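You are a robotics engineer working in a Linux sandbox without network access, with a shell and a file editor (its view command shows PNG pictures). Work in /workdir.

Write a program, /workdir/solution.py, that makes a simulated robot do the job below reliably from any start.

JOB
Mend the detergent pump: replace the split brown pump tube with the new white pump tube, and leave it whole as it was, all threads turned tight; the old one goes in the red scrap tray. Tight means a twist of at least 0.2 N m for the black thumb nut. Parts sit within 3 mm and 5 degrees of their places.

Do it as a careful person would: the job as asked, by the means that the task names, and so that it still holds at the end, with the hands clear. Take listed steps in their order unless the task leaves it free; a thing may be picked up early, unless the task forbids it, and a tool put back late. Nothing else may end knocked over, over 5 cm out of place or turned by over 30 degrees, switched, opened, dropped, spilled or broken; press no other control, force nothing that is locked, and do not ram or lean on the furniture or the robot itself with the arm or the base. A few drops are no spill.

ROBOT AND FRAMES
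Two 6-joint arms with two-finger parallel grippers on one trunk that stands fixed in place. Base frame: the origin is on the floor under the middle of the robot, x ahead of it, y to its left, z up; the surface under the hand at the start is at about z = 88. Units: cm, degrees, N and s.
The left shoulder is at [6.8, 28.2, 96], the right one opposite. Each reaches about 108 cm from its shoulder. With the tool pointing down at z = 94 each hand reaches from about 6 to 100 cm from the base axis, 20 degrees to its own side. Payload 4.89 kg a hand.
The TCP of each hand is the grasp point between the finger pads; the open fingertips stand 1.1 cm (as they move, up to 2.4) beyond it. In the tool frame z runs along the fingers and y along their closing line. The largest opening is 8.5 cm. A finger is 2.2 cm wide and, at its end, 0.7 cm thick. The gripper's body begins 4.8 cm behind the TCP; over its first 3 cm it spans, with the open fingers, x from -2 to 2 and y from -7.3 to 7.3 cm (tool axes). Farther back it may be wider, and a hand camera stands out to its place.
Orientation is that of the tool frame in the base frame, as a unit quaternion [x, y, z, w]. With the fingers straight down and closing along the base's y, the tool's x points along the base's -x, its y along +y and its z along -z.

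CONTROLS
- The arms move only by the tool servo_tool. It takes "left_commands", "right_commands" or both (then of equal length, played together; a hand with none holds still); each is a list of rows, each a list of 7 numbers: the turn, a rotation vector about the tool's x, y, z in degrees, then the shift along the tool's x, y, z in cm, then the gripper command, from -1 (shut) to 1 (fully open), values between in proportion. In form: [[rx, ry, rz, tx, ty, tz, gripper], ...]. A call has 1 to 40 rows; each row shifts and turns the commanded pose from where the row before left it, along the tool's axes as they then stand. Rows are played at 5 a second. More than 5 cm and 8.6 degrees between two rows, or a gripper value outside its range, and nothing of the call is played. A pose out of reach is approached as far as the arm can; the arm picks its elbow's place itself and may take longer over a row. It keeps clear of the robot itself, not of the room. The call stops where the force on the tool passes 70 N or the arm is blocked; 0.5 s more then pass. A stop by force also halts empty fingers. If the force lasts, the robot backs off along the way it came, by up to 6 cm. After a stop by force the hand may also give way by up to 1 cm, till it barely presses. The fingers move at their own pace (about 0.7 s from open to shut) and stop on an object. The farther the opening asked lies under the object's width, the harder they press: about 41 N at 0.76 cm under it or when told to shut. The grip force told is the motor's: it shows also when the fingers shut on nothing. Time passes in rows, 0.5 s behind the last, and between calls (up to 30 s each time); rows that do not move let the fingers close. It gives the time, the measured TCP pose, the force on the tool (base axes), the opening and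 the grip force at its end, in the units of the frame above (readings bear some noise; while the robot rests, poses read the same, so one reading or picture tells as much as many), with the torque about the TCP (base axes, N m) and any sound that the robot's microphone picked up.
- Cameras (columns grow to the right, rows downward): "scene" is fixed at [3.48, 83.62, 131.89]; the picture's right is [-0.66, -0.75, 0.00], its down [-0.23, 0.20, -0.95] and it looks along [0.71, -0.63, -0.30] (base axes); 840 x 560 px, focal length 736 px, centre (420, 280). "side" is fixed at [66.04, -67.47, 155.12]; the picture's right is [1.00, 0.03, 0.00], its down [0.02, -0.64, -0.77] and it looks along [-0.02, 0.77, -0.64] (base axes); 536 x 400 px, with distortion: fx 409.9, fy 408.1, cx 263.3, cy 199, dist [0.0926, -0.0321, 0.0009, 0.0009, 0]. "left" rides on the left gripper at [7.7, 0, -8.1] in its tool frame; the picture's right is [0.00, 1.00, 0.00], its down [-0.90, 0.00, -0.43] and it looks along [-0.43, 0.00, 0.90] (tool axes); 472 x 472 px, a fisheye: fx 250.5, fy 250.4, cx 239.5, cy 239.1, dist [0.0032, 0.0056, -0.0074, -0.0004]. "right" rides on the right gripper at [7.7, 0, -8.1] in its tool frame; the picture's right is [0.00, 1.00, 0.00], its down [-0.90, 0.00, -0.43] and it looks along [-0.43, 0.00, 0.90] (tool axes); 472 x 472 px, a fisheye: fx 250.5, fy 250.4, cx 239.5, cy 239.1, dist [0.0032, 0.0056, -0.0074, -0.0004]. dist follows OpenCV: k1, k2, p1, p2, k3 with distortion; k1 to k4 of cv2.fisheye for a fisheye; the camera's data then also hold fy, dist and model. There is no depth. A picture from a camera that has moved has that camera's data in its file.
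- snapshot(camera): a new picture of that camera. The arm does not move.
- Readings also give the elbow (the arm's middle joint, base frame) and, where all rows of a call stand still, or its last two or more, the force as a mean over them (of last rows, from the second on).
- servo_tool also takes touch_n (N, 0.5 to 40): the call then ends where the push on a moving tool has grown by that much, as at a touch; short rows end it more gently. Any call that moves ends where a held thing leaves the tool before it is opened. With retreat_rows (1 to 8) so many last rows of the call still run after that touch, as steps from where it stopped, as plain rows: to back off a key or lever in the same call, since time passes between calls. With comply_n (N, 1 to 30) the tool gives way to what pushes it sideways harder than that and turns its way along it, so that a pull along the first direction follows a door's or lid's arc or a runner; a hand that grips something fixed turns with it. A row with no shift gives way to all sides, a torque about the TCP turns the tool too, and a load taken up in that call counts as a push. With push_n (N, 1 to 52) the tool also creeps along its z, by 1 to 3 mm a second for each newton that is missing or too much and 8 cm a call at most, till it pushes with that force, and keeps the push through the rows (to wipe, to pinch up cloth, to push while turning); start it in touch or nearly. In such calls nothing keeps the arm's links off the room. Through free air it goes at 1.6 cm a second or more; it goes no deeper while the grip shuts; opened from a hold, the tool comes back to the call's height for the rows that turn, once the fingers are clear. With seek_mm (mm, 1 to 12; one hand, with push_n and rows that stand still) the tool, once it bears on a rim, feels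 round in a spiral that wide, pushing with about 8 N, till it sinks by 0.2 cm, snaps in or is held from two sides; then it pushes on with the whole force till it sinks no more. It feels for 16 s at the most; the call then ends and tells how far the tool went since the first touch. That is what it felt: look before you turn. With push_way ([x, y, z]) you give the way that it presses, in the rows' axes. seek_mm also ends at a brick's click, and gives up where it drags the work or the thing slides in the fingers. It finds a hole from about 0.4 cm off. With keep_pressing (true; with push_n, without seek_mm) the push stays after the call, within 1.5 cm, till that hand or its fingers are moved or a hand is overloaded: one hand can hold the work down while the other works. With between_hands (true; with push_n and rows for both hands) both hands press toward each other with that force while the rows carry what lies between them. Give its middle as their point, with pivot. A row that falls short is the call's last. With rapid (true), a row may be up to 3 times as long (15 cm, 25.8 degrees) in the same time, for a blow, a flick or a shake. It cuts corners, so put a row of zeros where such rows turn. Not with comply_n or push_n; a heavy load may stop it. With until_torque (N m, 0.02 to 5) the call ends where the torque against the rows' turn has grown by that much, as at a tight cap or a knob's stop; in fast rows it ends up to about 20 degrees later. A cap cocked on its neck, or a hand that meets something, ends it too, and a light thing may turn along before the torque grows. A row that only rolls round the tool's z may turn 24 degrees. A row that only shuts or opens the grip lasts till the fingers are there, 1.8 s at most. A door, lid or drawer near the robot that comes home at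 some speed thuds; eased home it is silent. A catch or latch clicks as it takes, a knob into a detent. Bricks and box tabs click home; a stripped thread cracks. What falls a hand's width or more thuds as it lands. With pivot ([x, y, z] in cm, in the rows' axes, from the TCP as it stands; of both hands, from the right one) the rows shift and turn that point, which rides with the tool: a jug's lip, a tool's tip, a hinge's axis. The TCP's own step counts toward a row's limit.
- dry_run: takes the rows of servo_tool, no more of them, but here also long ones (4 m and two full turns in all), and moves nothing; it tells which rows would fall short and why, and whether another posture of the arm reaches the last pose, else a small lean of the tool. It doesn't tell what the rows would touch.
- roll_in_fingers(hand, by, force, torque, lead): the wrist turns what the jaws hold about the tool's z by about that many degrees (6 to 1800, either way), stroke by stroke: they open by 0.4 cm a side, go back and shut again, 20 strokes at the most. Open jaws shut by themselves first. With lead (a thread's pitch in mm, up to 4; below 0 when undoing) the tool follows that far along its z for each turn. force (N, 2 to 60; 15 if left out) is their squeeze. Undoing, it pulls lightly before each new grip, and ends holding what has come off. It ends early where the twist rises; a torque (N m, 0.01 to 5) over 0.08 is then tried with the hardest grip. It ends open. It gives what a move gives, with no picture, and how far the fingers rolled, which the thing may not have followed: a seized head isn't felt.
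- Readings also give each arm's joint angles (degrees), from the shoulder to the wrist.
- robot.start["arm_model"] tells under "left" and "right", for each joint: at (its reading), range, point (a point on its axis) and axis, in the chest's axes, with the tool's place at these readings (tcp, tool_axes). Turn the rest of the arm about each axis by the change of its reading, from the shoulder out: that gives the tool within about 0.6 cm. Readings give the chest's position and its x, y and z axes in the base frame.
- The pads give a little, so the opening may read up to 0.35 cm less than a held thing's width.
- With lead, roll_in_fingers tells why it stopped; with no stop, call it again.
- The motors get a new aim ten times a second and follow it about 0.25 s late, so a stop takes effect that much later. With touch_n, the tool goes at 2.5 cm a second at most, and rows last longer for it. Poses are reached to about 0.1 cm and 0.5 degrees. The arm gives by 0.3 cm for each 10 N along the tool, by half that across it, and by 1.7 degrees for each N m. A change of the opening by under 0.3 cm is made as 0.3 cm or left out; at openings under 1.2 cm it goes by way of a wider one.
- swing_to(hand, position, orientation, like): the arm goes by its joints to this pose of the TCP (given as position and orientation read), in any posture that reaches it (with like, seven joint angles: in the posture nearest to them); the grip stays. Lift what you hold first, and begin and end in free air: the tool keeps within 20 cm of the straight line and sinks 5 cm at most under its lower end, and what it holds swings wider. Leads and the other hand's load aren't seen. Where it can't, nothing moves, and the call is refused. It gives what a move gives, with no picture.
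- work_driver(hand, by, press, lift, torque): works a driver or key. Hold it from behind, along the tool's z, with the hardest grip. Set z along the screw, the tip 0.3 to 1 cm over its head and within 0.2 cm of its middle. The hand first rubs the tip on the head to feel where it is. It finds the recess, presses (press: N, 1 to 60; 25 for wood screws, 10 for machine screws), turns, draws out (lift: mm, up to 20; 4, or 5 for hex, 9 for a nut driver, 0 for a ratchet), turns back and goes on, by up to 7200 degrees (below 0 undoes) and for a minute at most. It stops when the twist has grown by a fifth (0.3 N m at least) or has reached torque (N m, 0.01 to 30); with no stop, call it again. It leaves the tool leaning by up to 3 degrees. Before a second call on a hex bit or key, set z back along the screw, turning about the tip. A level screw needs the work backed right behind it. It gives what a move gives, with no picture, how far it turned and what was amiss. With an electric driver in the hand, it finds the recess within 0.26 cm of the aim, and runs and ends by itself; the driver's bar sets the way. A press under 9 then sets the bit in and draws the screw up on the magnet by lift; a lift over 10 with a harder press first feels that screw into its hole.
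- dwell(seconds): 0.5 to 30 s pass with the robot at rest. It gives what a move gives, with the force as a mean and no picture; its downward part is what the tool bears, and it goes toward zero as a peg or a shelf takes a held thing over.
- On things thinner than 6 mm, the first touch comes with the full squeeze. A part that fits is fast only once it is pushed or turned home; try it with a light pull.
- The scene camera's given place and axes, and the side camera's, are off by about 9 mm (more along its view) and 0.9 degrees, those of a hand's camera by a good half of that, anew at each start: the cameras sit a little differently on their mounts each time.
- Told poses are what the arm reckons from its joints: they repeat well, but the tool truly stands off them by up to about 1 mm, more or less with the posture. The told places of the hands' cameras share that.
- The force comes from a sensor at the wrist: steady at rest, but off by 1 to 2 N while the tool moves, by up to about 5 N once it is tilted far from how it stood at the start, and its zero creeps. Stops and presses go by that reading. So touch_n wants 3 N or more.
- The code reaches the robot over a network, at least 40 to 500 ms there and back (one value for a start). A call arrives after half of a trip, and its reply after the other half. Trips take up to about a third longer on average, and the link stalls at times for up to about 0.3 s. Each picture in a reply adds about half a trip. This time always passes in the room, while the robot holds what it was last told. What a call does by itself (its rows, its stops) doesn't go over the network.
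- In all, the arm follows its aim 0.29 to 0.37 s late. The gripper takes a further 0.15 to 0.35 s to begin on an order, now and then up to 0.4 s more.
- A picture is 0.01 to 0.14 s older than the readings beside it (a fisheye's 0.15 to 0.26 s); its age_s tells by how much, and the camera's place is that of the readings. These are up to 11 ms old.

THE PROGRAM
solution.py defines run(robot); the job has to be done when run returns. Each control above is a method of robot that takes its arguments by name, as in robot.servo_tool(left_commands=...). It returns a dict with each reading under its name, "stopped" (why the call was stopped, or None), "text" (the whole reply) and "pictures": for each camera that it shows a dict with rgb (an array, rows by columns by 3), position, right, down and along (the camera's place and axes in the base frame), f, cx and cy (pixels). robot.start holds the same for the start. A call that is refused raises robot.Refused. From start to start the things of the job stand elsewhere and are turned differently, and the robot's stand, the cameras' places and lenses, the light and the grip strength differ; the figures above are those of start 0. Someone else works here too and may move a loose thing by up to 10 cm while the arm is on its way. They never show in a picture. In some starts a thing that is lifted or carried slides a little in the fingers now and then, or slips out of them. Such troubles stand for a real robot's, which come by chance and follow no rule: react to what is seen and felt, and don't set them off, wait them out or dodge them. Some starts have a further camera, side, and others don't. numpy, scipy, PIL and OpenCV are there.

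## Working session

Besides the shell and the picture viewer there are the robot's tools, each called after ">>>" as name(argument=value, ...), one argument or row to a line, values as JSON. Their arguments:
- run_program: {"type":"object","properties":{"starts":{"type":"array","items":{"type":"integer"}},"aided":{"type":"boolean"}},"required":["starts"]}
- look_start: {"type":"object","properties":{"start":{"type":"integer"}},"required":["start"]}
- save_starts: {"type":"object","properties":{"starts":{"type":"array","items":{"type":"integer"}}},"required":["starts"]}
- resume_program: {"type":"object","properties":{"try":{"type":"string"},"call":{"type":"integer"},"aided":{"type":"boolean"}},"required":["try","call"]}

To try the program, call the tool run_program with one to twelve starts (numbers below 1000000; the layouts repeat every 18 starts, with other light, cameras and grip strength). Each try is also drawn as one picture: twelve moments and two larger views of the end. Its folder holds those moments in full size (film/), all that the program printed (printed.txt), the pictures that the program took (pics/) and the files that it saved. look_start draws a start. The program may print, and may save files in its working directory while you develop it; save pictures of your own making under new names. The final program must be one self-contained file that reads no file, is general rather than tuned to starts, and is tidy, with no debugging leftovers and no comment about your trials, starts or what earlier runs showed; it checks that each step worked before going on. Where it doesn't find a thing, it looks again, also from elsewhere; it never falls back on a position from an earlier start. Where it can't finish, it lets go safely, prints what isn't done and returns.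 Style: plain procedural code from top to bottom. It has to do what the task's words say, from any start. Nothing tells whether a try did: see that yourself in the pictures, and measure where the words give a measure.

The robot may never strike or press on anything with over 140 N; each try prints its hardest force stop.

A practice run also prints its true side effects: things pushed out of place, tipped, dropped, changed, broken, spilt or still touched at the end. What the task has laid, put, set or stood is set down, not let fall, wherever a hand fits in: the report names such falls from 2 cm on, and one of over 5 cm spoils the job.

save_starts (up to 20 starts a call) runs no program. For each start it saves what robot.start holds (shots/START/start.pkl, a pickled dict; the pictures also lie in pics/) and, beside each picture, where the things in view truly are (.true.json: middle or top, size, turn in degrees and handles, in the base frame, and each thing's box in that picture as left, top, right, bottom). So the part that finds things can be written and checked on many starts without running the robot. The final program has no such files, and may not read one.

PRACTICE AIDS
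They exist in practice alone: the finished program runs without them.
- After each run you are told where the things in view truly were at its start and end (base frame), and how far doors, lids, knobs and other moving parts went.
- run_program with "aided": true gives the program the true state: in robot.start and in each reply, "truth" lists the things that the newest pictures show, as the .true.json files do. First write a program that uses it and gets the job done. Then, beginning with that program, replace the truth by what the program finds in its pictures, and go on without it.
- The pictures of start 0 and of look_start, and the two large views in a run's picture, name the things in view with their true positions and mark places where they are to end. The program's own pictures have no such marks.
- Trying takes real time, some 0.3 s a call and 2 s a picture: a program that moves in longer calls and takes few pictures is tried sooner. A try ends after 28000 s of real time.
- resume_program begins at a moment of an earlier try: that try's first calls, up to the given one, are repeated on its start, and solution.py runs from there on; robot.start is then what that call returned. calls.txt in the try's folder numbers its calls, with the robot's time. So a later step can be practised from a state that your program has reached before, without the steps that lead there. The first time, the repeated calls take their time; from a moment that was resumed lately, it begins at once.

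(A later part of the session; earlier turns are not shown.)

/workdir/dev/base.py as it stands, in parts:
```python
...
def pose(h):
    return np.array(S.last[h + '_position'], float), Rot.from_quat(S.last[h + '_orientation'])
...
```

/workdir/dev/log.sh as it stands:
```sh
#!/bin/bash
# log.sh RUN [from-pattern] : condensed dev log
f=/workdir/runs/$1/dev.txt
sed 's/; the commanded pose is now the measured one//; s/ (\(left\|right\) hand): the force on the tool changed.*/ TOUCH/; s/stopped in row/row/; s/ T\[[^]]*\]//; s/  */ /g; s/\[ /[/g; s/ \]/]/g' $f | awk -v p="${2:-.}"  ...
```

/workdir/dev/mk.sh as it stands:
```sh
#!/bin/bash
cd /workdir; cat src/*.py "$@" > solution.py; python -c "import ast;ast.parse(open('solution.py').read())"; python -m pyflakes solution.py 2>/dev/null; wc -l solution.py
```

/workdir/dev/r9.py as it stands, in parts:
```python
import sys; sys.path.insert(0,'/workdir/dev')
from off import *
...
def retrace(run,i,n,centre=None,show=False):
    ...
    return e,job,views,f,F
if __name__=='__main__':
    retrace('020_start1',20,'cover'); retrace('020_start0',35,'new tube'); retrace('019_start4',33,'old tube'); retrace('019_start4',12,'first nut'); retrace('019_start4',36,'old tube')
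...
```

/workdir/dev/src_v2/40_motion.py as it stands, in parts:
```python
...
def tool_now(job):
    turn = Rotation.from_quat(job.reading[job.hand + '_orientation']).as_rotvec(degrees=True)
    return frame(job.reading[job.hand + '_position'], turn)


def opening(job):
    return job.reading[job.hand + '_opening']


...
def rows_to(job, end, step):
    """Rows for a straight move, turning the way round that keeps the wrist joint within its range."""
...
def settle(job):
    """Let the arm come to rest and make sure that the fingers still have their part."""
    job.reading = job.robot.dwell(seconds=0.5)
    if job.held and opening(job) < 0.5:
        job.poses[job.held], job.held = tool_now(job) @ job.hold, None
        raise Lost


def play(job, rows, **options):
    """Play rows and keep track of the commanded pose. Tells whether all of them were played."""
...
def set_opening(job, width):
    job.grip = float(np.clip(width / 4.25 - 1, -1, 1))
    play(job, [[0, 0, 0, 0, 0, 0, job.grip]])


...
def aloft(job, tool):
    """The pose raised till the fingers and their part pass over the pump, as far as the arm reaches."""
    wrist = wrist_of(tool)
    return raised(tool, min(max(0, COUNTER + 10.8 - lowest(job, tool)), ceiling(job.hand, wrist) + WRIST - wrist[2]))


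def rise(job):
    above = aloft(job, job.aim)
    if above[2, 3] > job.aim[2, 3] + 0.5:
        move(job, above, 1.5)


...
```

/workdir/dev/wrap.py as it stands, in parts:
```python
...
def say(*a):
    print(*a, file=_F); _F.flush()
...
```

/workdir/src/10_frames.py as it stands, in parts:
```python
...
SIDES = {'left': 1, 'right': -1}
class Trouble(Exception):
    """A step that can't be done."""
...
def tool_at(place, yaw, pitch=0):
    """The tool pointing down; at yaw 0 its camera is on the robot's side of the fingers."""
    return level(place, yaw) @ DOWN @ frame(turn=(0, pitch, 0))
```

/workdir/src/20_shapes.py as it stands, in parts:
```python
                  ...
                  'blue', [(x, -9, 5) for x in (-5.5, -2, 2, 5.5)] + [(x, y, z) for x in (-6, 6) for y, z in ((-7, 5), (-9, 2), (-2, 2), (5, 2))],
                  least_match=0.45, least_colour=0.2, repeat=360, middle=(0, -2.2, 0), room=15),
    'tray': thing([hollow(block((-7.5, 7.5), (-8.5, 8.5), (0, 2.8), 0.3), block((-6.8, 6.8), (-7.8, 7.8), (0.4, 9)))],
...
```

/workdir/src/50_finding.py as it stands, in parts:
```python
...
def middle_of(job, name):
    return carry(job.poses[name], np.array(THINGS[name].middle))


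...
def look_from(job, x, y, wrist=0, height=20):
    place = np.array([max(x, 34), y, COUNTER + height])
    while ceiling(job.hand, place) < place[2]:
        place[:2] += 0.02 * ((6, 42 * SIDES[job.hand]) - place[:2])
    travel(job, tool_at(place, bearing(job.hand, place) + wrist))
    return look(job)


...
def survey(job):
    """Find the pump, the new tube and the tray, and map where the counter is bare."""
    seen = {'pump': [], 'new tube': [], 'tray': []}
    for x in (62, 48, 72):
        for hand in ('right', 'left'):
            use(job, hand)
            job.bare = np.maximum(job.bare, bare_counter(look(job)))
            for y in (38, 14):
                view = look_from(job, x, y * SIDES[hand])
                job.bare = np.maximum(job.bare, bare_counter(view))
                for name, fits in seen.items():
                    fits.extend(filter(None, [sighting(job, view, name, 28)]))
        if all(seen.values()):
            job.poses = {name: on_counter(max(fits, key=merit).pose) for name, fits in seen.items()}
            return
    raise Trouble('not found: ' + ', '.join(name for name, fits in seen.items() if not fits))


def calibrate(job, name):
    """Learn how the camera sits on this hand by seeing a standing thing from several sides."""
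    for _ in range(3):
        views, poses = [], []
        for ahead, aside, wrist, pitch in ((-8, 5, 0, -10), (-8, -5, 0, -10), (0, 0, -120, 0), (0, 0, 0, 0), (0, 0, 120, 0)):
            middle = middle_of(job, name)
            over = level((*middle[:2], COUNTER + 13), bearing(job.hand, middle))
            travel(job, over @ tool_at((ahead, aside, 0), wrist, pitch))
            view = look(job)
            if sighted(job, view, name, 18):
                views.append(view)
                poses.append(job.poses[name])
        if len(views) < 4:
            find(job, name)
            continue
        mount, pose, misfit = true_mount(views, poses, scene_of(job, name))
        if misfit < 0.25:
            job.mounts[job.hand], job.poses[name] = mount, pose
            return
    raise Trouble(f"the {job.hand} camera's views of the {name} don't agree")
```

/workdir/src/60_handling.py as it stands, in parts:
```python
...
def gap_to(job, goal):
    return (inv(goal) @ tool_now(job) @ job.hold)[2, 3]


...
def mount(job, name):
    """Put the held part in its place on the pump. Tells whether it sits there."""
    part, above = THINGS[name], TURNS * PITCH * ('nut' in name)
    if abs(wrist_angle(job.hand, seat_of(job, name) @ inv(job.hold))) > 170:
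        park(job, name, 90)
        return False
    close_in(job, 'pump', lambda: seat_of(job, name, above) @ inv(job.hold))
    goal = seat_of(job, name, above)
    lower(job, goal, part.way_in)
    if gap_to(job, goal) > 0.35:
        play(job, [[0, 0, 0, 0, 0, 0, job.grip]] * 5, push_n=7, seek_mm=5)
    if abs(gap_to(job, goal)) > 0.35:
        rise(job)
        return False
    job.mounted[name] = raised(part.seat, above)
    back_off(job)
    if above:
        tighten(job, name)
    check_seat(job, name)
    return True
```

```bash
cd /workdir; export OMP_NUM_THREADS=1 OPENBLAS_NUM_THREADS=1; python - <<'E'
def sub(f,a,b):
    s=open(f).read(); assert s.count(a)==1,(f,a,s.count(a)); open(f,'w').write(s.replace(a,b))
sub('src/50_finding.py',"    for x in (62, 48, 72):\n","    for x, ys, wrist in ((62, (38, 14), 0), (72, (48, 26, 4), 0), (50, (48, 26, 4), 0), (68, (46, 30, 12), 60), (68, (46, 30, 12), -60)):\n")
sub('src/50_finding.py',"            for y in (38, 14):\n                view = look_from(job, x, y * SIDES[hand])","            for y in ys:\n                view = look_from(job, x, y * SIDES[hand], wrist)")
sub('src/50_finding.py','''    for _ in range(3):
        views, poses = [], []''','''    for more in (0, 25, -25, 0):
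        views, poses = [], []''')
sub('src/50_finding.py',"tool_at((ahead, aside, 0), wrist, pitch)","tool_at((ahead, aside, 0), wrist + more, pitch)")
sub('src/20_shapes.py',"least_match=0.45, least_colour=0.2","least_match=0.52, least_colour=0.2")
E
cat > dev/r10.py <<'E'
import sys,re; sys.path.insert(0,'/workdir/dev')
from r9 import *
from multiprocessing import Pool
cv2.setNumThreads(1)
def one(a):
    retrace(*a); sys.stdout.flush()
if __name__=='__main__':
    C=[]
    for run in sys.argv[1:]:
        run,_,only=run.partition(':')
        for i,n,x,y in re.findall(r'TR (\d+) (\S+) (\S+) (\S+)',open(f'/workdir/runs/{run}/dev.txt').read()):
            if not only or i in only.split(','): C.append((run,int(i),n.replace('_',' '),(float(x),float(y))))
    with Pool(2) as p: p.map(one,C,1)
E
time python dev/r10.py 021_start0:58,61,65,80 021_start23:18,21,40,62,65,72,75,78 022_start1 022_start4 023_start5 023_start9
```

```text
start0 58 rotor m0.71 s1.00 c0.77 z91.7 ERR [-0.04  0.03 -0.05] yaw -179.7 tilt 116.4/117 hits [ 5  6  8 10] | 2nd m0.24 s0.98 c0.72 t62 16s
start0 61 rotor m0.85 s1.00 c1.00 z88.0 ERR [-0.08  0.05 -0.04] yaw 179.8 tilt 0.4/0 hits [0 2 3 4] | 2nd m0.51 s1.00 c1.00 t180 17s
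start0 65 rotor m0.75 s0.95 c1.00 z94.1 ERR [-0.06  0.01  0.05] yaw 176.7 tilt 89.8/90 hits [0 1 8 9] | 2nd m0.29 s0.89 c0.90 t90 16s
start0 80 rotor m0.79 s0.95 c1.00 z94.1 ERR [-0.06  0.03  0.06] yaw 178.0 tilt 89.6/90 hits [ 0  1  5 10] | 2nd m-0.01 s0.42 c0.45 t63 16s
start23 21 cover m0.88 s1.00 c1.00 z90.8 ERR [ 0.04 -0.01 -0.04] yaw 0.4 tilt 26.3/26 hits [ 0  5 14 17] | 2nd m0.25 s0.87 c1.00 t66 33s
start23 18 cover m0.81 s1.00 c1.00 z90.8 ERR [ 0.03  0.03 -0.07] yaw 0.5 tilt 26.7/26 hits [ 0  9 14 17] | 2nd m0.19 s0.91 c0.98 t61 33s
start23 62 cover m0.79 s0.90 c1.00 z87.9 ERR [-0.07 -0.07 -0.12] yaw -0.1 tilt 0.7/0 hits [ 0  1  5 18] | 2nd m0.37 s0.87 c1.00 t12 34s
start23 40 cover m0.81 s0.99 c1.00 z91.3 ERR [ 0.02  0.03 -0.03] yaw -176.7 tilt 25.6/26 hits [0 1 2 3] | 2nd m0.23 s0.58 c0.60 t4 37s
start23 65 cover m0.86 s1.00 c1.00 z87.9 ERR [-0.01 -0.05 -0.1 ] yaw -179.5 tilt 0.3/0 hits [ 0  3  6 16] | 2nd m0.21 s0.96 c0.99 t56 33s
start23 72 old tube m0.87 s0.94 c0.88 z87.9 ERR [-0.03  0.01 -0.07] yaw -0.2 tilt 0.2/0 hits [0 1 2 8] | 2nd m0.40 s0.93 c0.82 t7 34s
start23 75 old tube m0.89 s0.98 c0.98 z87.9 ERR [ 0.03  0.06 -0.05] yaw -0.3 tilt 0.2/0 hits [0 1 2 3] | 2nd m0.33 s0.98 c0.94 t28 36s
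start23 78 old tube m0.90 s1.00 c0.90 z87.9 ERR [-0.01 -0.   -0.04] yaw 0.3 tilt 0.2/0 hits [0 1 2 4] | 2nd m0.35 s1.00 c0.77 t5 36s
start1 35 new tube m0.79 s1.00 c1.00 z88.8 ERR [-0.01  0.02  0.02] yaw -0.5 tilt 0.1/0 hits [0 1 2 3] | 2nd m0.42 s1.00 c1.00 t26 39s
start4 32 old tube m0.88 s1.00 c0.94 z88.0 ERR [-0.03 -0.04  0.04] yaw -0.1 tilt 0.2/0 hits [0 1 2 3] | 2nd m0.48 s0.99 c0.83 t16 36s
start4 42 new tube m0.83 s1.00 c1.00 z88.8 ERR [-0.06 -0.09  0.08] yaw 0.1 tilt 7.8/8 hits [0 1 2 3] | 2nd m0.40 s1.00 c0.96 t23 35s
start4 35 old tube m0.87 s1.00 c0.94 z88.0 ERR [-0.03 -0.04  0.02] yaw 0.0 tilt 0.4/0 hits [0 1 2 3] | 2nd m0.40 s1.00 c0.58 t1 36s
start5 21 second nut m0.97 s1.00 c0.67 z88.0 ERR [-0.08  0.06  0.02] yaw 0.0 tilt 4.4/0 hits [3 7] | 2nd m0.62 s0.74 c0.67 t1 2s
start5 53 rotor m0.85 s1.00 c1.00 z88.0 ERR [-0.    0.1  -0.03] yaw 179.8 tilt 0.7/0 hits [0 1 3 4] | 2nd m0.46 s1.00 c1.00 t179 16s
start5 56 rotor m0.86 s1.00 c1.00 z87.9 ERR [ 0.    0.11 -0.11] yaw 179.9 tilt 0.4/0 hits [0 2 3 4] | 2nd m0.49 s1.00 c1.00 t180 15s
start5 46 new tube m0.79 s1.00 c1.00 z88.8 ERR [-0.09  0.05  0.03] yaw -0.4 tilt 0.2/0 hits [0 1 2 3] | 2nd m0.43 s1.00 c0.91 t28 35s
start9 34 new tube m0.84 s1.00 c1.00 z88.4 ERR [-0.02 -0.04  0.01] yaw -0.6 tilt 7.5/7 hits [0 1 2 3] | 2nd m0.42 s1.00 c0.98 t25 36s
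real	5m14.858s
user	9m50.007s
sys	0m0.739s
```

```bash
cd /workdir; dev/mk.sh dev/wrap.py; cat > dev/sum.sh <<'E'
#!/bin/bash
for r in "$@"; do echo "== $r"; /workdir/dev/log.sh $r | grep -i "!!\|retrieve\|TRACE\|pinch\|real\|False\|left the\|find \|mount \[\|lower gap [0-9]*[1-9]\.\|lower gap 0\.[3-9]\|seat m0.[0-6]\|Traceback\|Error\|out of reach\|heard" | grep -v "\-> retrieve True" | cut -c1-170; done
E
chmod +x dev/sum.sh
```

```text
1329 solution.py
```

>>> run_program(
  starts=[3,8,14,2],
  aided=true,
)

```text
start 3: the program ran to its end; ended at 1139 s after 477 calls; force stops 0; side effects: none; picture: runs/024_start3/film.png
truly, at the start (base frame, cm): detergent pump middle [82.0, 6.6, 92.5], turned -126.0 degrees; new white pump tube middle [74.5, 54.6, 90.2], turned -33.0 degrees; pump rotor middle [83.8, 5.3, 94.8], turned -126.0 degrees; clear pump cover middle [83.8, 5.3, 96.3], turned -126.0 degrees; black thumb nut middle [86.8, 9.5, 96.3], turned -126.0 degrees; black thumb nut middle [80.7, 1.1, 96.3], turned -126.0 degrees; split brown pump tube middle [82.7, 6.1, 94.9], turned -126.0 degrees; red scrap tray top [73.9, -18.3, 88.4], turned -82.0 degrees; red scrap tray middle [73.9, -18.3, 89.4], turned -82.0 degrees; spoon drawer middle [59.6, -5.0, 73.7], slid to 0.0 (shut 0.0, open 36.8)
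truly, at the end (base frame, cm): detergent pump middle [82.0, 6.6, 92.5], turned -126.0 degrees; new white pump tube middle [82.7, 6.1, 94.9], turned -126.0 degrees; pump rotor middle [83.8, 5.3, 94.8], turned -126.0 degrees; clear pump cover middle [83.8, 5.3, 96.3], turned -127.0 degrees; black thumb nut middle [86.9, 9.5, 96.3], turned 115.0 degrees; black thumb nut middle [80.7, 1.1, 96.3], turned 107.0 degrees; split brown pump tube middle [74.0, -19.0, 90.1], turned -172.0 degrees; red scrap tray top [73.9, -18.3, 88.4], turned -82.0 degrees; fork drawer middle [59.6, 44.3, 73.7], slid to 0.0 (shut 0.0, open 36.8); test kit drawer middle [59.5, -54.2, 73.8], slid to 0.0 (shut 0.0, open 36.8); hardness meter middle [74.7, -47.3, 88.9], turned -93.0 degrees; hardness meter power button middle [74.3, -55.4, 90.2], slid to -0.0 (shut 0.0, open 0.4)
truly, parts that move: spoon drawer slides from 0 (shut) to 368 (open) mm: 0 at the start, 0 to 0 on the way, 0 at the end; fork drawer slides from 0 (shut) to 368 (open) mm: 0 at the start, 0 to 0 on the way, 0 at the end; hardness meter power button slides from 0 (shut) to 4 (open) mm: -0 at the start, -0 to -0 on the way, -0 at the end; probe thermometer power button slides from 0 (shut) to 4 (open) mm: -0 at the start, -0 to -0 on the way, -0 at the end; test kit drawer slides from 0 (shut) to 368 (open) mm: 0 at the start, 0 to 0 on the way, 0 at the end
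The pump is mended.

start 8: the program ran to its end; ended at 1204 s after 474 calls; force stops 0; side effects: none; picture: runs/024_start8/film.png
truly, at the start (base frame, cm): detergent pump middle [79.7, 26.8, 92.5], turned -67.0 degrees; new white pump tube middle [81.7, 47.5, 90.5], turned 173.0 degrees; pump rotor middle [81.7, 27.6, 94.8], turned -67.0 degrees; clear pump cover middle [81.7, 27.6, 96.3], turned -67.0 degrees; black thumb nut middle [79.7, 32.4, 96.3], turned -67.0 degrees; black thumb nut middle [83.7, 22.8, 96.3], turned -67.0 degrees; split brown pump tube middle [80.5, 27.1, 94.9], turned -67.0 degrees; red scrap tray top [76.6, -13.8, 88.4], turned -110.0 degrees
truly, at the end (base frame, cm): detergent pump middle [79.5, 27.3, 92.5], turned -65.0 degrees; new white pump tube middle [80.4, 27.7, 94.9], turned -65.0 degrees; pump rotor middle [81.5, 28.3, 94.8], turned -66.0 degrees; clear pump cover middle [81.6, 28.2, 96.3], turned -65.0 degrees; black thumb nut middle [79.3, 32.9, 96.3], turned -178.0 degrees; black thumb nut middle [83.7, 23.5, 96.3], turned -159.0 degrees; split brown pump tube middle [76.5, -13.2, 90.1], turned 12.0 degrees; red scrap tray top [76.6, -13.8, 88.4], turned -110.0 degrees; test kit drawer middle [59.5, -49.2, 73.8], slid to 0.0 (shut 0.0, open 36.8); fork drawer middle [59.6, 49.3, 73.7], slid to 0.0 (shut 0.0, open 36.8); hardness meter power button middle [74.3, -50.4, 90.2], slid to -0.0 (shut 0.0, open 0.4); hardness meter middle [74.7, -42.3, 88.9], turned -93.0 degrees
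truly, parts that move: fork drawer slides from 0 (shut) to 368 (open) mm: 0 at the start, 0 to 0 on the way, 0 at the end; hardness meter power button slides from 0 (shut) to 4 (open) mm: -0 at the start, -0 to -0 on the way, -0 at the end; probe thermometer power button slides from 0 (shut) to 4 (open) mm: -0 at the start, -0 to -0 on the way, -0 at the end; test kit drawer slides from 0 (shut) to 368 (open) mm: 0 at the start, 0 to 0 on the way, 0 at the end; spoon drawer slides from 0 (shut) to 368 (open) mm: 0 at the start, 0 to 0 on the way, 0 at the end
The pump is mended.

start 14: the program ran to its end; ended at 1034 s after 432 calls; force stops 0; side effects: none; picture: runs/024_start14/film.png
truly, at the start (base frame, cm): detergent pump middle [68.6, 9.7, 92.5], turned -60.0 degrees; new white pump tube middle [85.9, 35.6, 89.7], turned -114.0 degrees; pump rotor middle [70.5, 10.8, 94.8], turned -60.0 degrees; clear pump cover middle [70.5, 10.8, 96.3], turned -60.0 degrees; black thumb nut middle [67.8, 15.3, 96.3], turned -60.0 degrees; black thumb nut middle [73.1, 6.3, 96.3], turned -60.0 degrees; split brown pump tube middle [69.3, 10.1, 94.9], turned -60.0 degrees; red scrap tray top [72.7, -17.2, 88.4], turned -83.0 degrees; red scrap tray middle [72.7, -17.2, 89.4], turned -83.0 degrees; spares board middle [69.8, 40.3, 88.4], turned -127.0 degrees
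truly, at the end (base frame, cm): detergent pump middle [68.5, 9.2, 92.5], turned -57.0 degrees; new white pump tube middle [69.3, 9.7, 94.9], turned -57.0 degrees; pump rotor middle [70.4, 10.4, 94.8], turned -57.0 degrees; clear pump cover middle [70.4, 10.4, 96.3], turned -57.0 degrees; black thumb nut middle [67.5, 14.8, 96.3], turned -176.0 degrees; black thumb nut middle [73.1, 6.0, 96.3], turned -154.0 degrees; split brown pump tube middle [72.6, -16.5, 90.1], turned 10.0 degrees; red scrap tray top [72.7, -17.2, 88.4], turned -83.0 degrees; spares board middle [69.8, 40.3, 88.4], turned -127.0 degrees; fork drawer middle [54.6, 44.3, 73.7], slid to 0.0 (shut 0.0, open 36.8); hardness meter middle [69.7, -47.3, 88.9], turned -93.0 degrees; hardness meter power button middle [69.3, -55.4, 90.2], slid to -0.0 (shut 0.0, open 0.4); test kit drawer middle [54.5, -54.2, 73.8], slid to 0.0 (shut 0.0, open 36.8)
truly, parts that move: fork drawer slides from 0 (shut) to 368 (open) mm: 0 at the start, 0 to 0 on the way, 0 at the end; hardness meter power button slides from 0 (shut) to 4 (open) mm: -0 at the start, -0 to -0 on the way, -0 at the end; probe thermometer power button slides from 0 (shut) to 4 (open) mm: -0 at the start, -0 to -0 on the way, -0 at the end; test kit drawer slides from 0 (shut) to 368 (open) mm: 0 at the start, 0 to 0 on the way, 0 at the end; spoon drawer slides from 0 (shut) to 368 (open) mm: 0 at the start, 0 to 0 on the way, 0 at the end
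The pump is mended.

start 2: the program ran to its end; ended at 955 s after 427 calls; force stops 0; side effects: none; picture: runs/024_start2/film.png
truly, at the start (base frame, cm): detergent pump middle [79.6, 23.2, 92.5], turned -132.0 degrees; new white pump tube middle [77.4, 46.1, 90.5], turned -47.0 degrees; pump rotor middle [81.2, 21.7, 94.8], turned -132.0 degrees; clear pump cover middle [81.2, 21.7, 96.3], turned -132.0 degrees; black thumb nut middle [84.7, 25.6, 96.3], turned -132.0 degrees; black thumb nut middle [77.7, 17.8, 96.3], turned -132.0 degrees; split brown pump tube middle [80.2, 22.6, 94.9], turned -132.0 degrees; red scrap tray top [75.6, -13.9, 88.4], turned -106.0 degrees; spares board middle [81.2, 44.2, 88.4], turned -105.0 degrees; fork drawer middle [59.6, 44.3, 73.7], slid to 0.0 (shut 0.0, open 36.8); red scrap tray middle [75.6, -13.9, 89.4], turned -106.0 degrees
truly, at the end (base frame, cm): detergent pump middle [79.5, 23.1, 92.5], turned -132.0 degrees; new white pump tube middle [80.2, 22.5, 94.9], turned -132.0 degrees; pump rotor middle [81.1, 21.6, 94.8], turned -132.0 degrees; clear pump cover middle [81.1, 21.7, 96.3], turned -132.0 degrees; black thumb nut middle [84.7, 25.5, 96.3], turned 81.0 degrees; black thumb nut middle [77.7, 17.8, 96.3], turned 119.0 degrees; split brown pump tube middle [75.8, -14.4, 90.1], turned -168.0 degrees; red scrap tray top [75.6, -13.9, 88.4], turned -106.0 degrees; fork drawer middle [59.6, 44.3, 73.7], slid to 0.0 (shut 0.0, open 36.8); test kit drawer middle [59.5, -54.2, 73.8], slid to 0.0 (shut 0.0, open 36.8); hardness meter middle [74.7, -47.3, 88.9], turned -93.0 degrees; hardness meter power button middle [74.3, -55.4, 90.2], slid to -0.0 (shut 0.0, open 0.4)
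truly, parts that move: fork drawer slides from 0 (shut) to 368 (open) mm: 0 at the start, 0 to 0 on the way, 0 at the end; hardness meter power button slides from 0 (shut) to 4 (open) mm: -0 at the start, -0 to -0 on the way, -0 at the end; probe thermometer power button slides from 0 (shut) to 4 (open) mm: -0 at the start, -0 to -0 on the way, -0 at the end; test kit drawer slides from 0 (shut) to 368 (open) mm: 0 at the start, 0 to 0 on the way, 0 at the end; spoon drawer slides from 0 (shut) to 368 (open) mm: 0 at the start, 0 to 0 on the way, 0 at the end
The pump is mended.
```

```bash
cd /workdir; dev/sum.sh 024_start3 024_start8 024_start14 024_start2; for r in 024_start8 024_start14; do dev/log.sh $r calibrate | grep "see pump\|pick\|mount \|tighten" | cut -c1-75 | awk 'NR>6' | grep -v "^$" | sed 's/ ERR.*//' | tr '\n' ';'; echo; done
```

```text
== 024_start3
 mount [-0.24 0.29 -0.51] [0.62 -0.2 -0.05] rms 0.029
 #148 t404 servo {'touch_n': 6} p[64.54, 12.94, 93.53] F[-0.3, -0.5, 0.7] op0.00 row 17 (left hand): the held thing left the tool
 !! park Lost() tool [64.54 12.94 93.53] op 0.0
#149 t405 retrieve second nut
 TRACE second nut [64.51 12.96 87.94] y-170 m0.95 s1.00 c0.80 ERR [0.01 -0.03 -0.01] yaw 0.0 tilt 1.0/0 | 2nd m0.68 c0.67 [63.5 6. 87.9] t3 2.2s
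 mount [0.1 -0.37 -1.32] [-0.54 0.66 0.55] rms 0.076
#282 t653 retrieve new tube
 TRACE new tube [75.31 55.54 88.38] y-33 m0.86 s1.00 c1.00 ERR [0.02 0.06 -0.02] yaw -0.1 tilt 7.1/7 | 2nd m0.50 c1.00 [75.3 55.6 89.4] t26 40.5s
real 2163 s, 477 calls
== 024_start8
 mount [-0.18 -0.12 1.] [-0.17 -0.35 0.62] rms 0.026
 #71 t208 servo {} p[63.27, 26.62, 101.42] F[0.4, 0.0, 0.1] op0.00 row 19 (left hand): the held thing left the tool
 !! park Lost() tool [63.27 26.63 101.43] op 0.0
#72 t209 retrieve first nut
 TRACE first nut [65.57 26.21 87.94] y-56 m0.96 s1.00 c0.49 ERR [-0.04 -0. -0.01] yaw 0.0 tilt 0.9/0 | 2nd m0.59 c0.55 [65.6 26. 89.8] t172 2.4s
 !! pick Lost() tool [65.6 26.21 90.64] op 4.15
#90 t254 retrieve first nut
 TRACE first nut [61.81 30. 87.93] y114 m0.98 s1.00 c0.72 ERR [0.01 0.02 -0.02] yaw 0.0 tilt 1.3/0 | 2nd m0.56 c0.73 [62. 29.7 89.8] t160 2.1s
 mount [0.74 0.08 1.61] [0.04 0.47 0.19] rms 0.085
#275 t642 retrieve new tube
 TRACE new tube [81.48 46.16 88.83] y173 m0.82 s1.00 c1.00 ERR [-0.06 -0.04 0.05] yaw -0.3 tilt 0.3/0 | 2nd m0.43 c0.93 [81.2 46.1 89.] t21 38.4s
 lower gap 2.29
 lower gap 0.58
real 2268 s, 474 calls
== 024_start14
 mount [-0.09 0.15 -0.22] [0.24 0.12 0.36] rms 0.026
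 mount [-0.23 -0.41 -0.25] [-0.46 0.29 0.32] rms 0.057
#235 t526 retrieve new tube
 TRACE new tube [87.13 35.15 87.98] y-114 m0.81 s1.00 c1.00 ERR [0.04 0.08 0.] yaw 0.3 tilt 0.2/0 | 2nd m0.36 c0.98 [87.1 35.5 88.8] t27 34.9s
 lower gap 0.65
real 2030 s, 432 calls
== 024_start2
 mount [-0.09 -0. -1.31] [0.04 0.21 -0.84] rms 0.030
 mount [-0.14 0.63 -0.63] [-0.43 -0.08 0.51] rms 0.059
#232 t489 retrieve new tube
 TRACE new tube [78.33 47.05 88.8] y-46 m0.84 s1.00 c1.00 ERR [-0.02 0.05 0.02] yaw 0.5 tilt 0.1/0 | 2nd m0.50 c0.87 [78.3 47.1 89.3] t26 36.3s
real 1893 s, 427 calls
#33 t108 pick first nut; see pump [81.67 27.62 88.01] y-67 m0.88 s1.00 c0.75; see pump [81.66 27.61 88.03] y-67 m0.77 s0.96 c0.83;#82 t228 pick first nut; !! pick Lost() tool [65.6 26.21 90.64] op 4.15; see pump [81.68 27.58 88.] y-67 m0.76 s0.99 c0.83;#101 t276 pick first nut;#122 t324 pick second nut; see pump [81.67 27.62 88.] y-67 m0.84 s0.94 c0.91;#171 t437 pick cover; see pump [81.65 27.59 87.99] y-67 m0.74 s0.97 c0.66;#192 t478 pick rotor; see pump [81.68 27.59 88.01] y-67 m0.88 s0.98 c0.79;#213 t517 pick old tube; see pump [81.68 27.6 88.06] y-67 m0.85 s0.95 c0.91; mount [0.74 0.08 1.61] [0.04 0.47 0.19] rms 0.085;#250 t590 pick old tube; see pump [81.69 27.52 87.95] y-67 m0.92 s0.68 c0.71;#285 t660 pick new tube;#294 t710 mount new tube; see pump [81.69 27.58 88.02] y-67 m0.87 s0.80 c0.88; see pump [81.7 27.6 88.05] y-67 m0.83 s0.95 c0.91; -> mount True;#309 t740 pick rotor;#318 t760 mount rotor; see pump [81.7 27.59 87.99] y-67 m0.82 s0.79 c0.83; see pump [81.76 27.78 87.99] y-67 m0.84 s0.98 c0.70; -> mount True;#333 t800 pick cover;#342 t821 mount cover; see pump [81.74 27.8 88.01] y-67 m0.63 s0.90 c0.73; see pump [81.77 27.81 88.01] y-67 m0.72 s0.97 c0.67; -> mount True;#355 t844 pick first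 nut;#364 t868 mount first nut; see pump [81.74 27.78 88.03] y-67 m0.73 s0.95 c0.83;#374 t889 tighten first nut; see pump [81.76 27.77 88.01] y-67 m0.77 s1.00 c0.75; see pump [81.77 27.79 88.] y-67 m0.75 s0.99 c0.75; -> mount True;#412 t1011 pick second nut;#421 t1035 mount second nut; see pump [81.75 27.78 88.04] y-67 m0.78 s0.85 c0.90;#433 t1075 tighten second nut; see pump [81.56 28.15 88.01] y-65 m0.78 s0.90 c0.83; see pump [81.52 28.23 88.03] y-65 m0.82 s0.91 c0.83; -> mount True;
#33 t108 pick first nut; see pump [70.51 10.82 87.99] y-60 m0.89 s1.00 c0.92;#82 t223 pick second nut; see pump [70.48 10.8 88.] y-60 m0.87 s0.91 c0.97;#131 t333 pick cover; see pump [70.53 10.83 88.] y-60 m0.81 s0.97 c0.79;#152 t370 pick rotor; see pump [70.52 10.8 88.01] y-60 m0.89 s0.98 c0.82;#173 t408 pick old tube; see pump [70.52 10.82 88.03] y-60 m0.88 s0.92 c0.91; mount [-0.23 -0.41 -0.25] [-0.46 0.29 0.32] rms 0.057;#210 t476 pick old tube; see pump NONE | 2nd m0.24 c0.55 [98. 39.] 0.7s;#245 t544 pick new tube;#254 t596 mount new tube; see pump [70.52 10.82 88.04] y-60 m0.82 s0.79 c0.88; see pump [70.53 10.81 88.05] y-60 m0.85 s0.92 c0.91; -> mount True;#269 t619 pick rotor;#278 t637 mount rotor; see pump [70.56 10.8 87.99] y-60 m0.82 s0.77 c0.91; see pump [70.54 10.81 87.97] y-60 m0.83 s0.98 c0.89; -> mount True;#291 t658 pick cover;#300 t678 mount cover; see pump [70.54 10.83 88.] y-60 m0.65 s0.90 c0.73; see pump [70.55 10.86 88.] y-60 m0.78 s0.97 c0.80; -> mount True;#313 t700 pick first nut;#322 t722 mount first nut; see pump [70.57 10.82 88.01] y-60 m0.83 s0.95 c0.85;#334 t757 tighten first nut; see pump [70.4 10.48 87.97] y-58 m0.85 s1.00 c0.81; see pump [70.43 10.45 87.96] y-57 m0.84 s1.00 c0.83; -> mount True;#372 t873 pick second nut;#381 t893 mount second nut; see pump [70.4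 10.44 88.01] y-57 m0.87 s0.76 c0.91;#391 t909 tighten second nut; see pump [70.4 10.45 87.98] y-57 m0.88 s0.89 c0.98; see pump [70.39 10.46 88.] y-57 m0.86 s0.89 c1.00; -> mount True;
```

```bash
cd /workdir; for r in 024_start8 024_start14 023_start5 022_start1; do echo == $r; dev/log.sh $r "mount new tube" 330 | grep -B5 -A2 "lower gap [12]\.\|lower gap 0\.[3-9]" | grep -v "^--" | cut -c1-330; done
```

```text
== 024_start8
 taken op 1.88
#318 t760 mount rotor
 look 50 at [81.67 27.58 102.45] w-66 HOLD [-0.04 -0.01 0.1] [0.56 -0.73 0.15] m0.83 ERR [-0.03 -0.07 -0.05] yaw -0.3 tilt 0.9/0
 see pump [81.7 27.59 87.99] y-67 m0.82 s0.79 c0.83 ERR [-0.02 -0.05 -0.01] yaw -0.1 tilt 0.2/0 | 2nd m0.35 c0.89 [83. 28.] 1.3s
 #324 t771 servo {'touch_n': 3.5} p[81.71, 27.64, 99.27] F[0.1, -0.5, 0.3] op1.88 row 7 TOUCH
 lower gap 2.29
 #326 t792 servo {'push_n': 7, 'seek_mm': 5} p[81.7, 27.83, 96.92] F[0.5, 2.2, 5.7] op1.88 the left tool went since the first touch: [0.03, 0.18, 0.0]
 look 51 at [81.71 27.61 100.89] w-66
 taken op 2.49
#421 t1035 mount second nut
 look 60 at [79.76 32.51 101.39] w0 HOLD [-0.03 0. -0.01] [0.67 0.33 -0.] m0.71 ERR [-0.02 0.01 -0.] yaw 0.0 tilt 0.8/1
 see pump [81.75 27.78 88.04] y-67 m0.78 s0.85 c0.90 ERR [0.05 0.01 0.05] yaw 0.3 tilt 0.3/0 | 2nd m0.37 c0.51 [80. 27.] 5.0s
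 #427 t1049 servo {'touch_n': 3.5} p[79.73, 32.53, 99.47] F[0.4, 0.2, -0.9] op2.49 row 9 TOUCH
 lower gap 0.58
 #429 t1068 servo {'push_n': 7, 'seek_mm': 5} p[79.32, 32.86, 98.8] F[9.3, -2.9, 5.8] op2.49 the left tool went since the first touch: [-0.37, 0.33, -0.03]
#433 t1075 tighten second nut
== 024_start14
 taken op 2.52
#322 t722 mount first nut
 look 48 at [73.25 6.45 101.34] w0 HOLD [-0.02 0.03 -0.03] [0.59 1.24 -0.] m0.89 ERR [0.05 0.07 -0.03] yaw 0.0 tilt 2.0/1
 see pump [70.57 10.82 88.01] y-60 m0.83 s0.95 c0.85 ERR [0.09 0.02 0.02] yaw 0.1 tilt 0.3/0 | 2nd m0.42 c0.27 [68. 10.] 1.6s
 #328 t732 servo {'touch_n': 3.5} p[73.16, 6.34, 99.44] F[0.7, -1.9, 0.7] op2.52 row 7 TOUCH
 lower gap 0.65
 #330 t752 servo {'push_n': 7, 'seek_mm': 5} p[73.1, 6.05, 98.8] F[-6.5, 4.4, 7.4] op2.48 the left tool went since the first touch: [0.0, -0.29, -0.02]
#334 t757 tighten first nut
== 023_start5
 taken op 2.50
#394 t806 mount first nut
 look 66 at [64.11 6.44 101.43] w-0 HOLD [-0.04 -0. -0.01] [-0.08 1.19 0.] m0.74 ERR [0.04 0.04 0.04] yaw 0.0 tilt 1.4/1
 see pump [62.26 11.28 88.01] y-70 m0.82 s0.95 c0.81 ERR [0.01 0.01 0.02] yaw 0.3 tilt 0.1/0 | 2nd m0.22 c0.57 [58. 10.] 1.6s
 #400 t815 servo {'touch_n': 3.5} p[64.02, 6.45, 99.48] F[-1.3, 0.6, -0.1] op2.50 row 8 TOUCH
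 lower gap 0.66
 #402 t822 servo {'push_n': 7, 'seek_mm': 5} p[63.97, 6.46, 98.87] F[1.2, 0.1, 1.1] op2.50 the left tool went since the first touch: [-0.02, 0.01, 0.0]; row 5 (left hand): it sank and bears again, or is held from two sides
#406 t827 tighten first nut
== 022_start1
 taken op 1.88
#278 t575 mount rotor
 look 42 at [82.96 9.48 102.49] w-56 HOLD [-0.04 0.01 0.11] [0.3 -0.81 -0.07] m0.78 ERR [-0.01 -0.07 -0.12] yaw -0.2 tilt 1.0/0
 see pump [82.96 9.46 88.] y-69 m0.87 s0.76 c0.75 ERR [0.01 -0.02 -0.] yaw -0.2 tilt 0.1/0 | 2nd m0.48 c0.83 [79. 8.] 1.1s
 #284 t586 servo {'touch_n': 3.5} p[82.97, 9.45, 98.79] F[0.6, -1.8, -0.1] op1.88 row 11 TOUCH
 lower gap 1.79
 #286 t606 servo {'push_n': 7, 'seek_mm': 5} p[82.8, 9.49, 96.9] F[0.6, -4.3, 7.1] op1.88 the left tool went since the first touch: [-0.13, 0.02, -0.01]
 look 43 at [83.01 9.56 100.73] w-55
```

```bash
cd /workdir; python - <<'E'
def sub(f,a,b):
    s=open(f).read(); assert s.count(a)==1,(f,a,s.count(a)); open(f,'w').write(s.replace(a,b))
sub('src/60_handling.py','''    if gap_to(job, goal) > 0.35:
        play(job, [[0, 0, 0, 0, 0, 0, job.grip]] * 5, push_n=7, seek_mm=5)
''','''    for feeling in ({}, {'seek_mm': 5}):
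        if gap_to(job, goal) > 0.35:
            play(job, [[0, 0, 0, 0, 0, 0, job.grip]] * 10, push_n=7, **feeling)
''')
E
cat > dev/x3.py <<'E'


# ======== experiment: let parts fall near the pump in the real flow
_X = dict(rng=None, n=0, busy=False, last=None)
_move = move
def move(job, pose, step=4.0):
    if _X['rng'] is None: _X['rng'] = np.random.default_rng(int(job.robot.start['pictures']['scene']['rgb'].sum()) + SEED)
    rng = _X['rng']
    if job.held and _X['n'] < MAXN and step > 1 and 'pump' in job.poses:
        a, b = job.aim[:3, 3], pose[:3, 3]
        ss = [s for s in np.linspace(0.05, 1, 20) if norm((a + s * (b - a) - middle_of(job, 'pump'))[:2]) < 11.5]
        flat = norm((a - b)[:2]) > 4
        if ss and norm(a - b) > 1.5 and rng.random() < (P_FLAT if flat else P_UP) * WEIGHT.get(job.held.split()[-1], 1):
            rows = rows_to(job, pose, 1.0); k = max(1, int(rng.choice(ss) * len(rows)))
            rows = rows[:k] + [[0, 0, 0, 0, 0, 0, -1]]
            play(job, rows); settle(job); _X['n'] += 1
            say('DROP', job.held, 'at', (inv(job.poses['pump']) @ tool_now(job) @ job.hold)[:3, 3])
            set_opening(job, opening(job) + 1.5); job.robot.dwell(seconds=1.5)
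            if tool_now(job)[2, 3] < aloft(job, job.aim)[2, 3] - 0.5: rise(job)
            job.grip = -1.0
            job.poses[job.held], job.held = tool_now(job) @ job.hold, None
            raise Lost
    _move(job, pose, step)
_retrieve = retrieve; _T0 = time.time()
def retrieve(job, name):
    if time.time() - _T0 > LIMIT: raise Trouble('the experiment is over')
    return _retrieve(job, name)
SEED = 0; MAXN = 5; P_FLAT = 0.45; P_UP = 0.2; WEIGHT = {'nut': 0.7}; LIMIT = 4200
E
dev/mk.sh dev/wrap.py dev/x3.py; sed -i 's/"!!\\|/"DROP\\|!!\\|/' dev/sum.sh
```

```text
1358 solution.py
```

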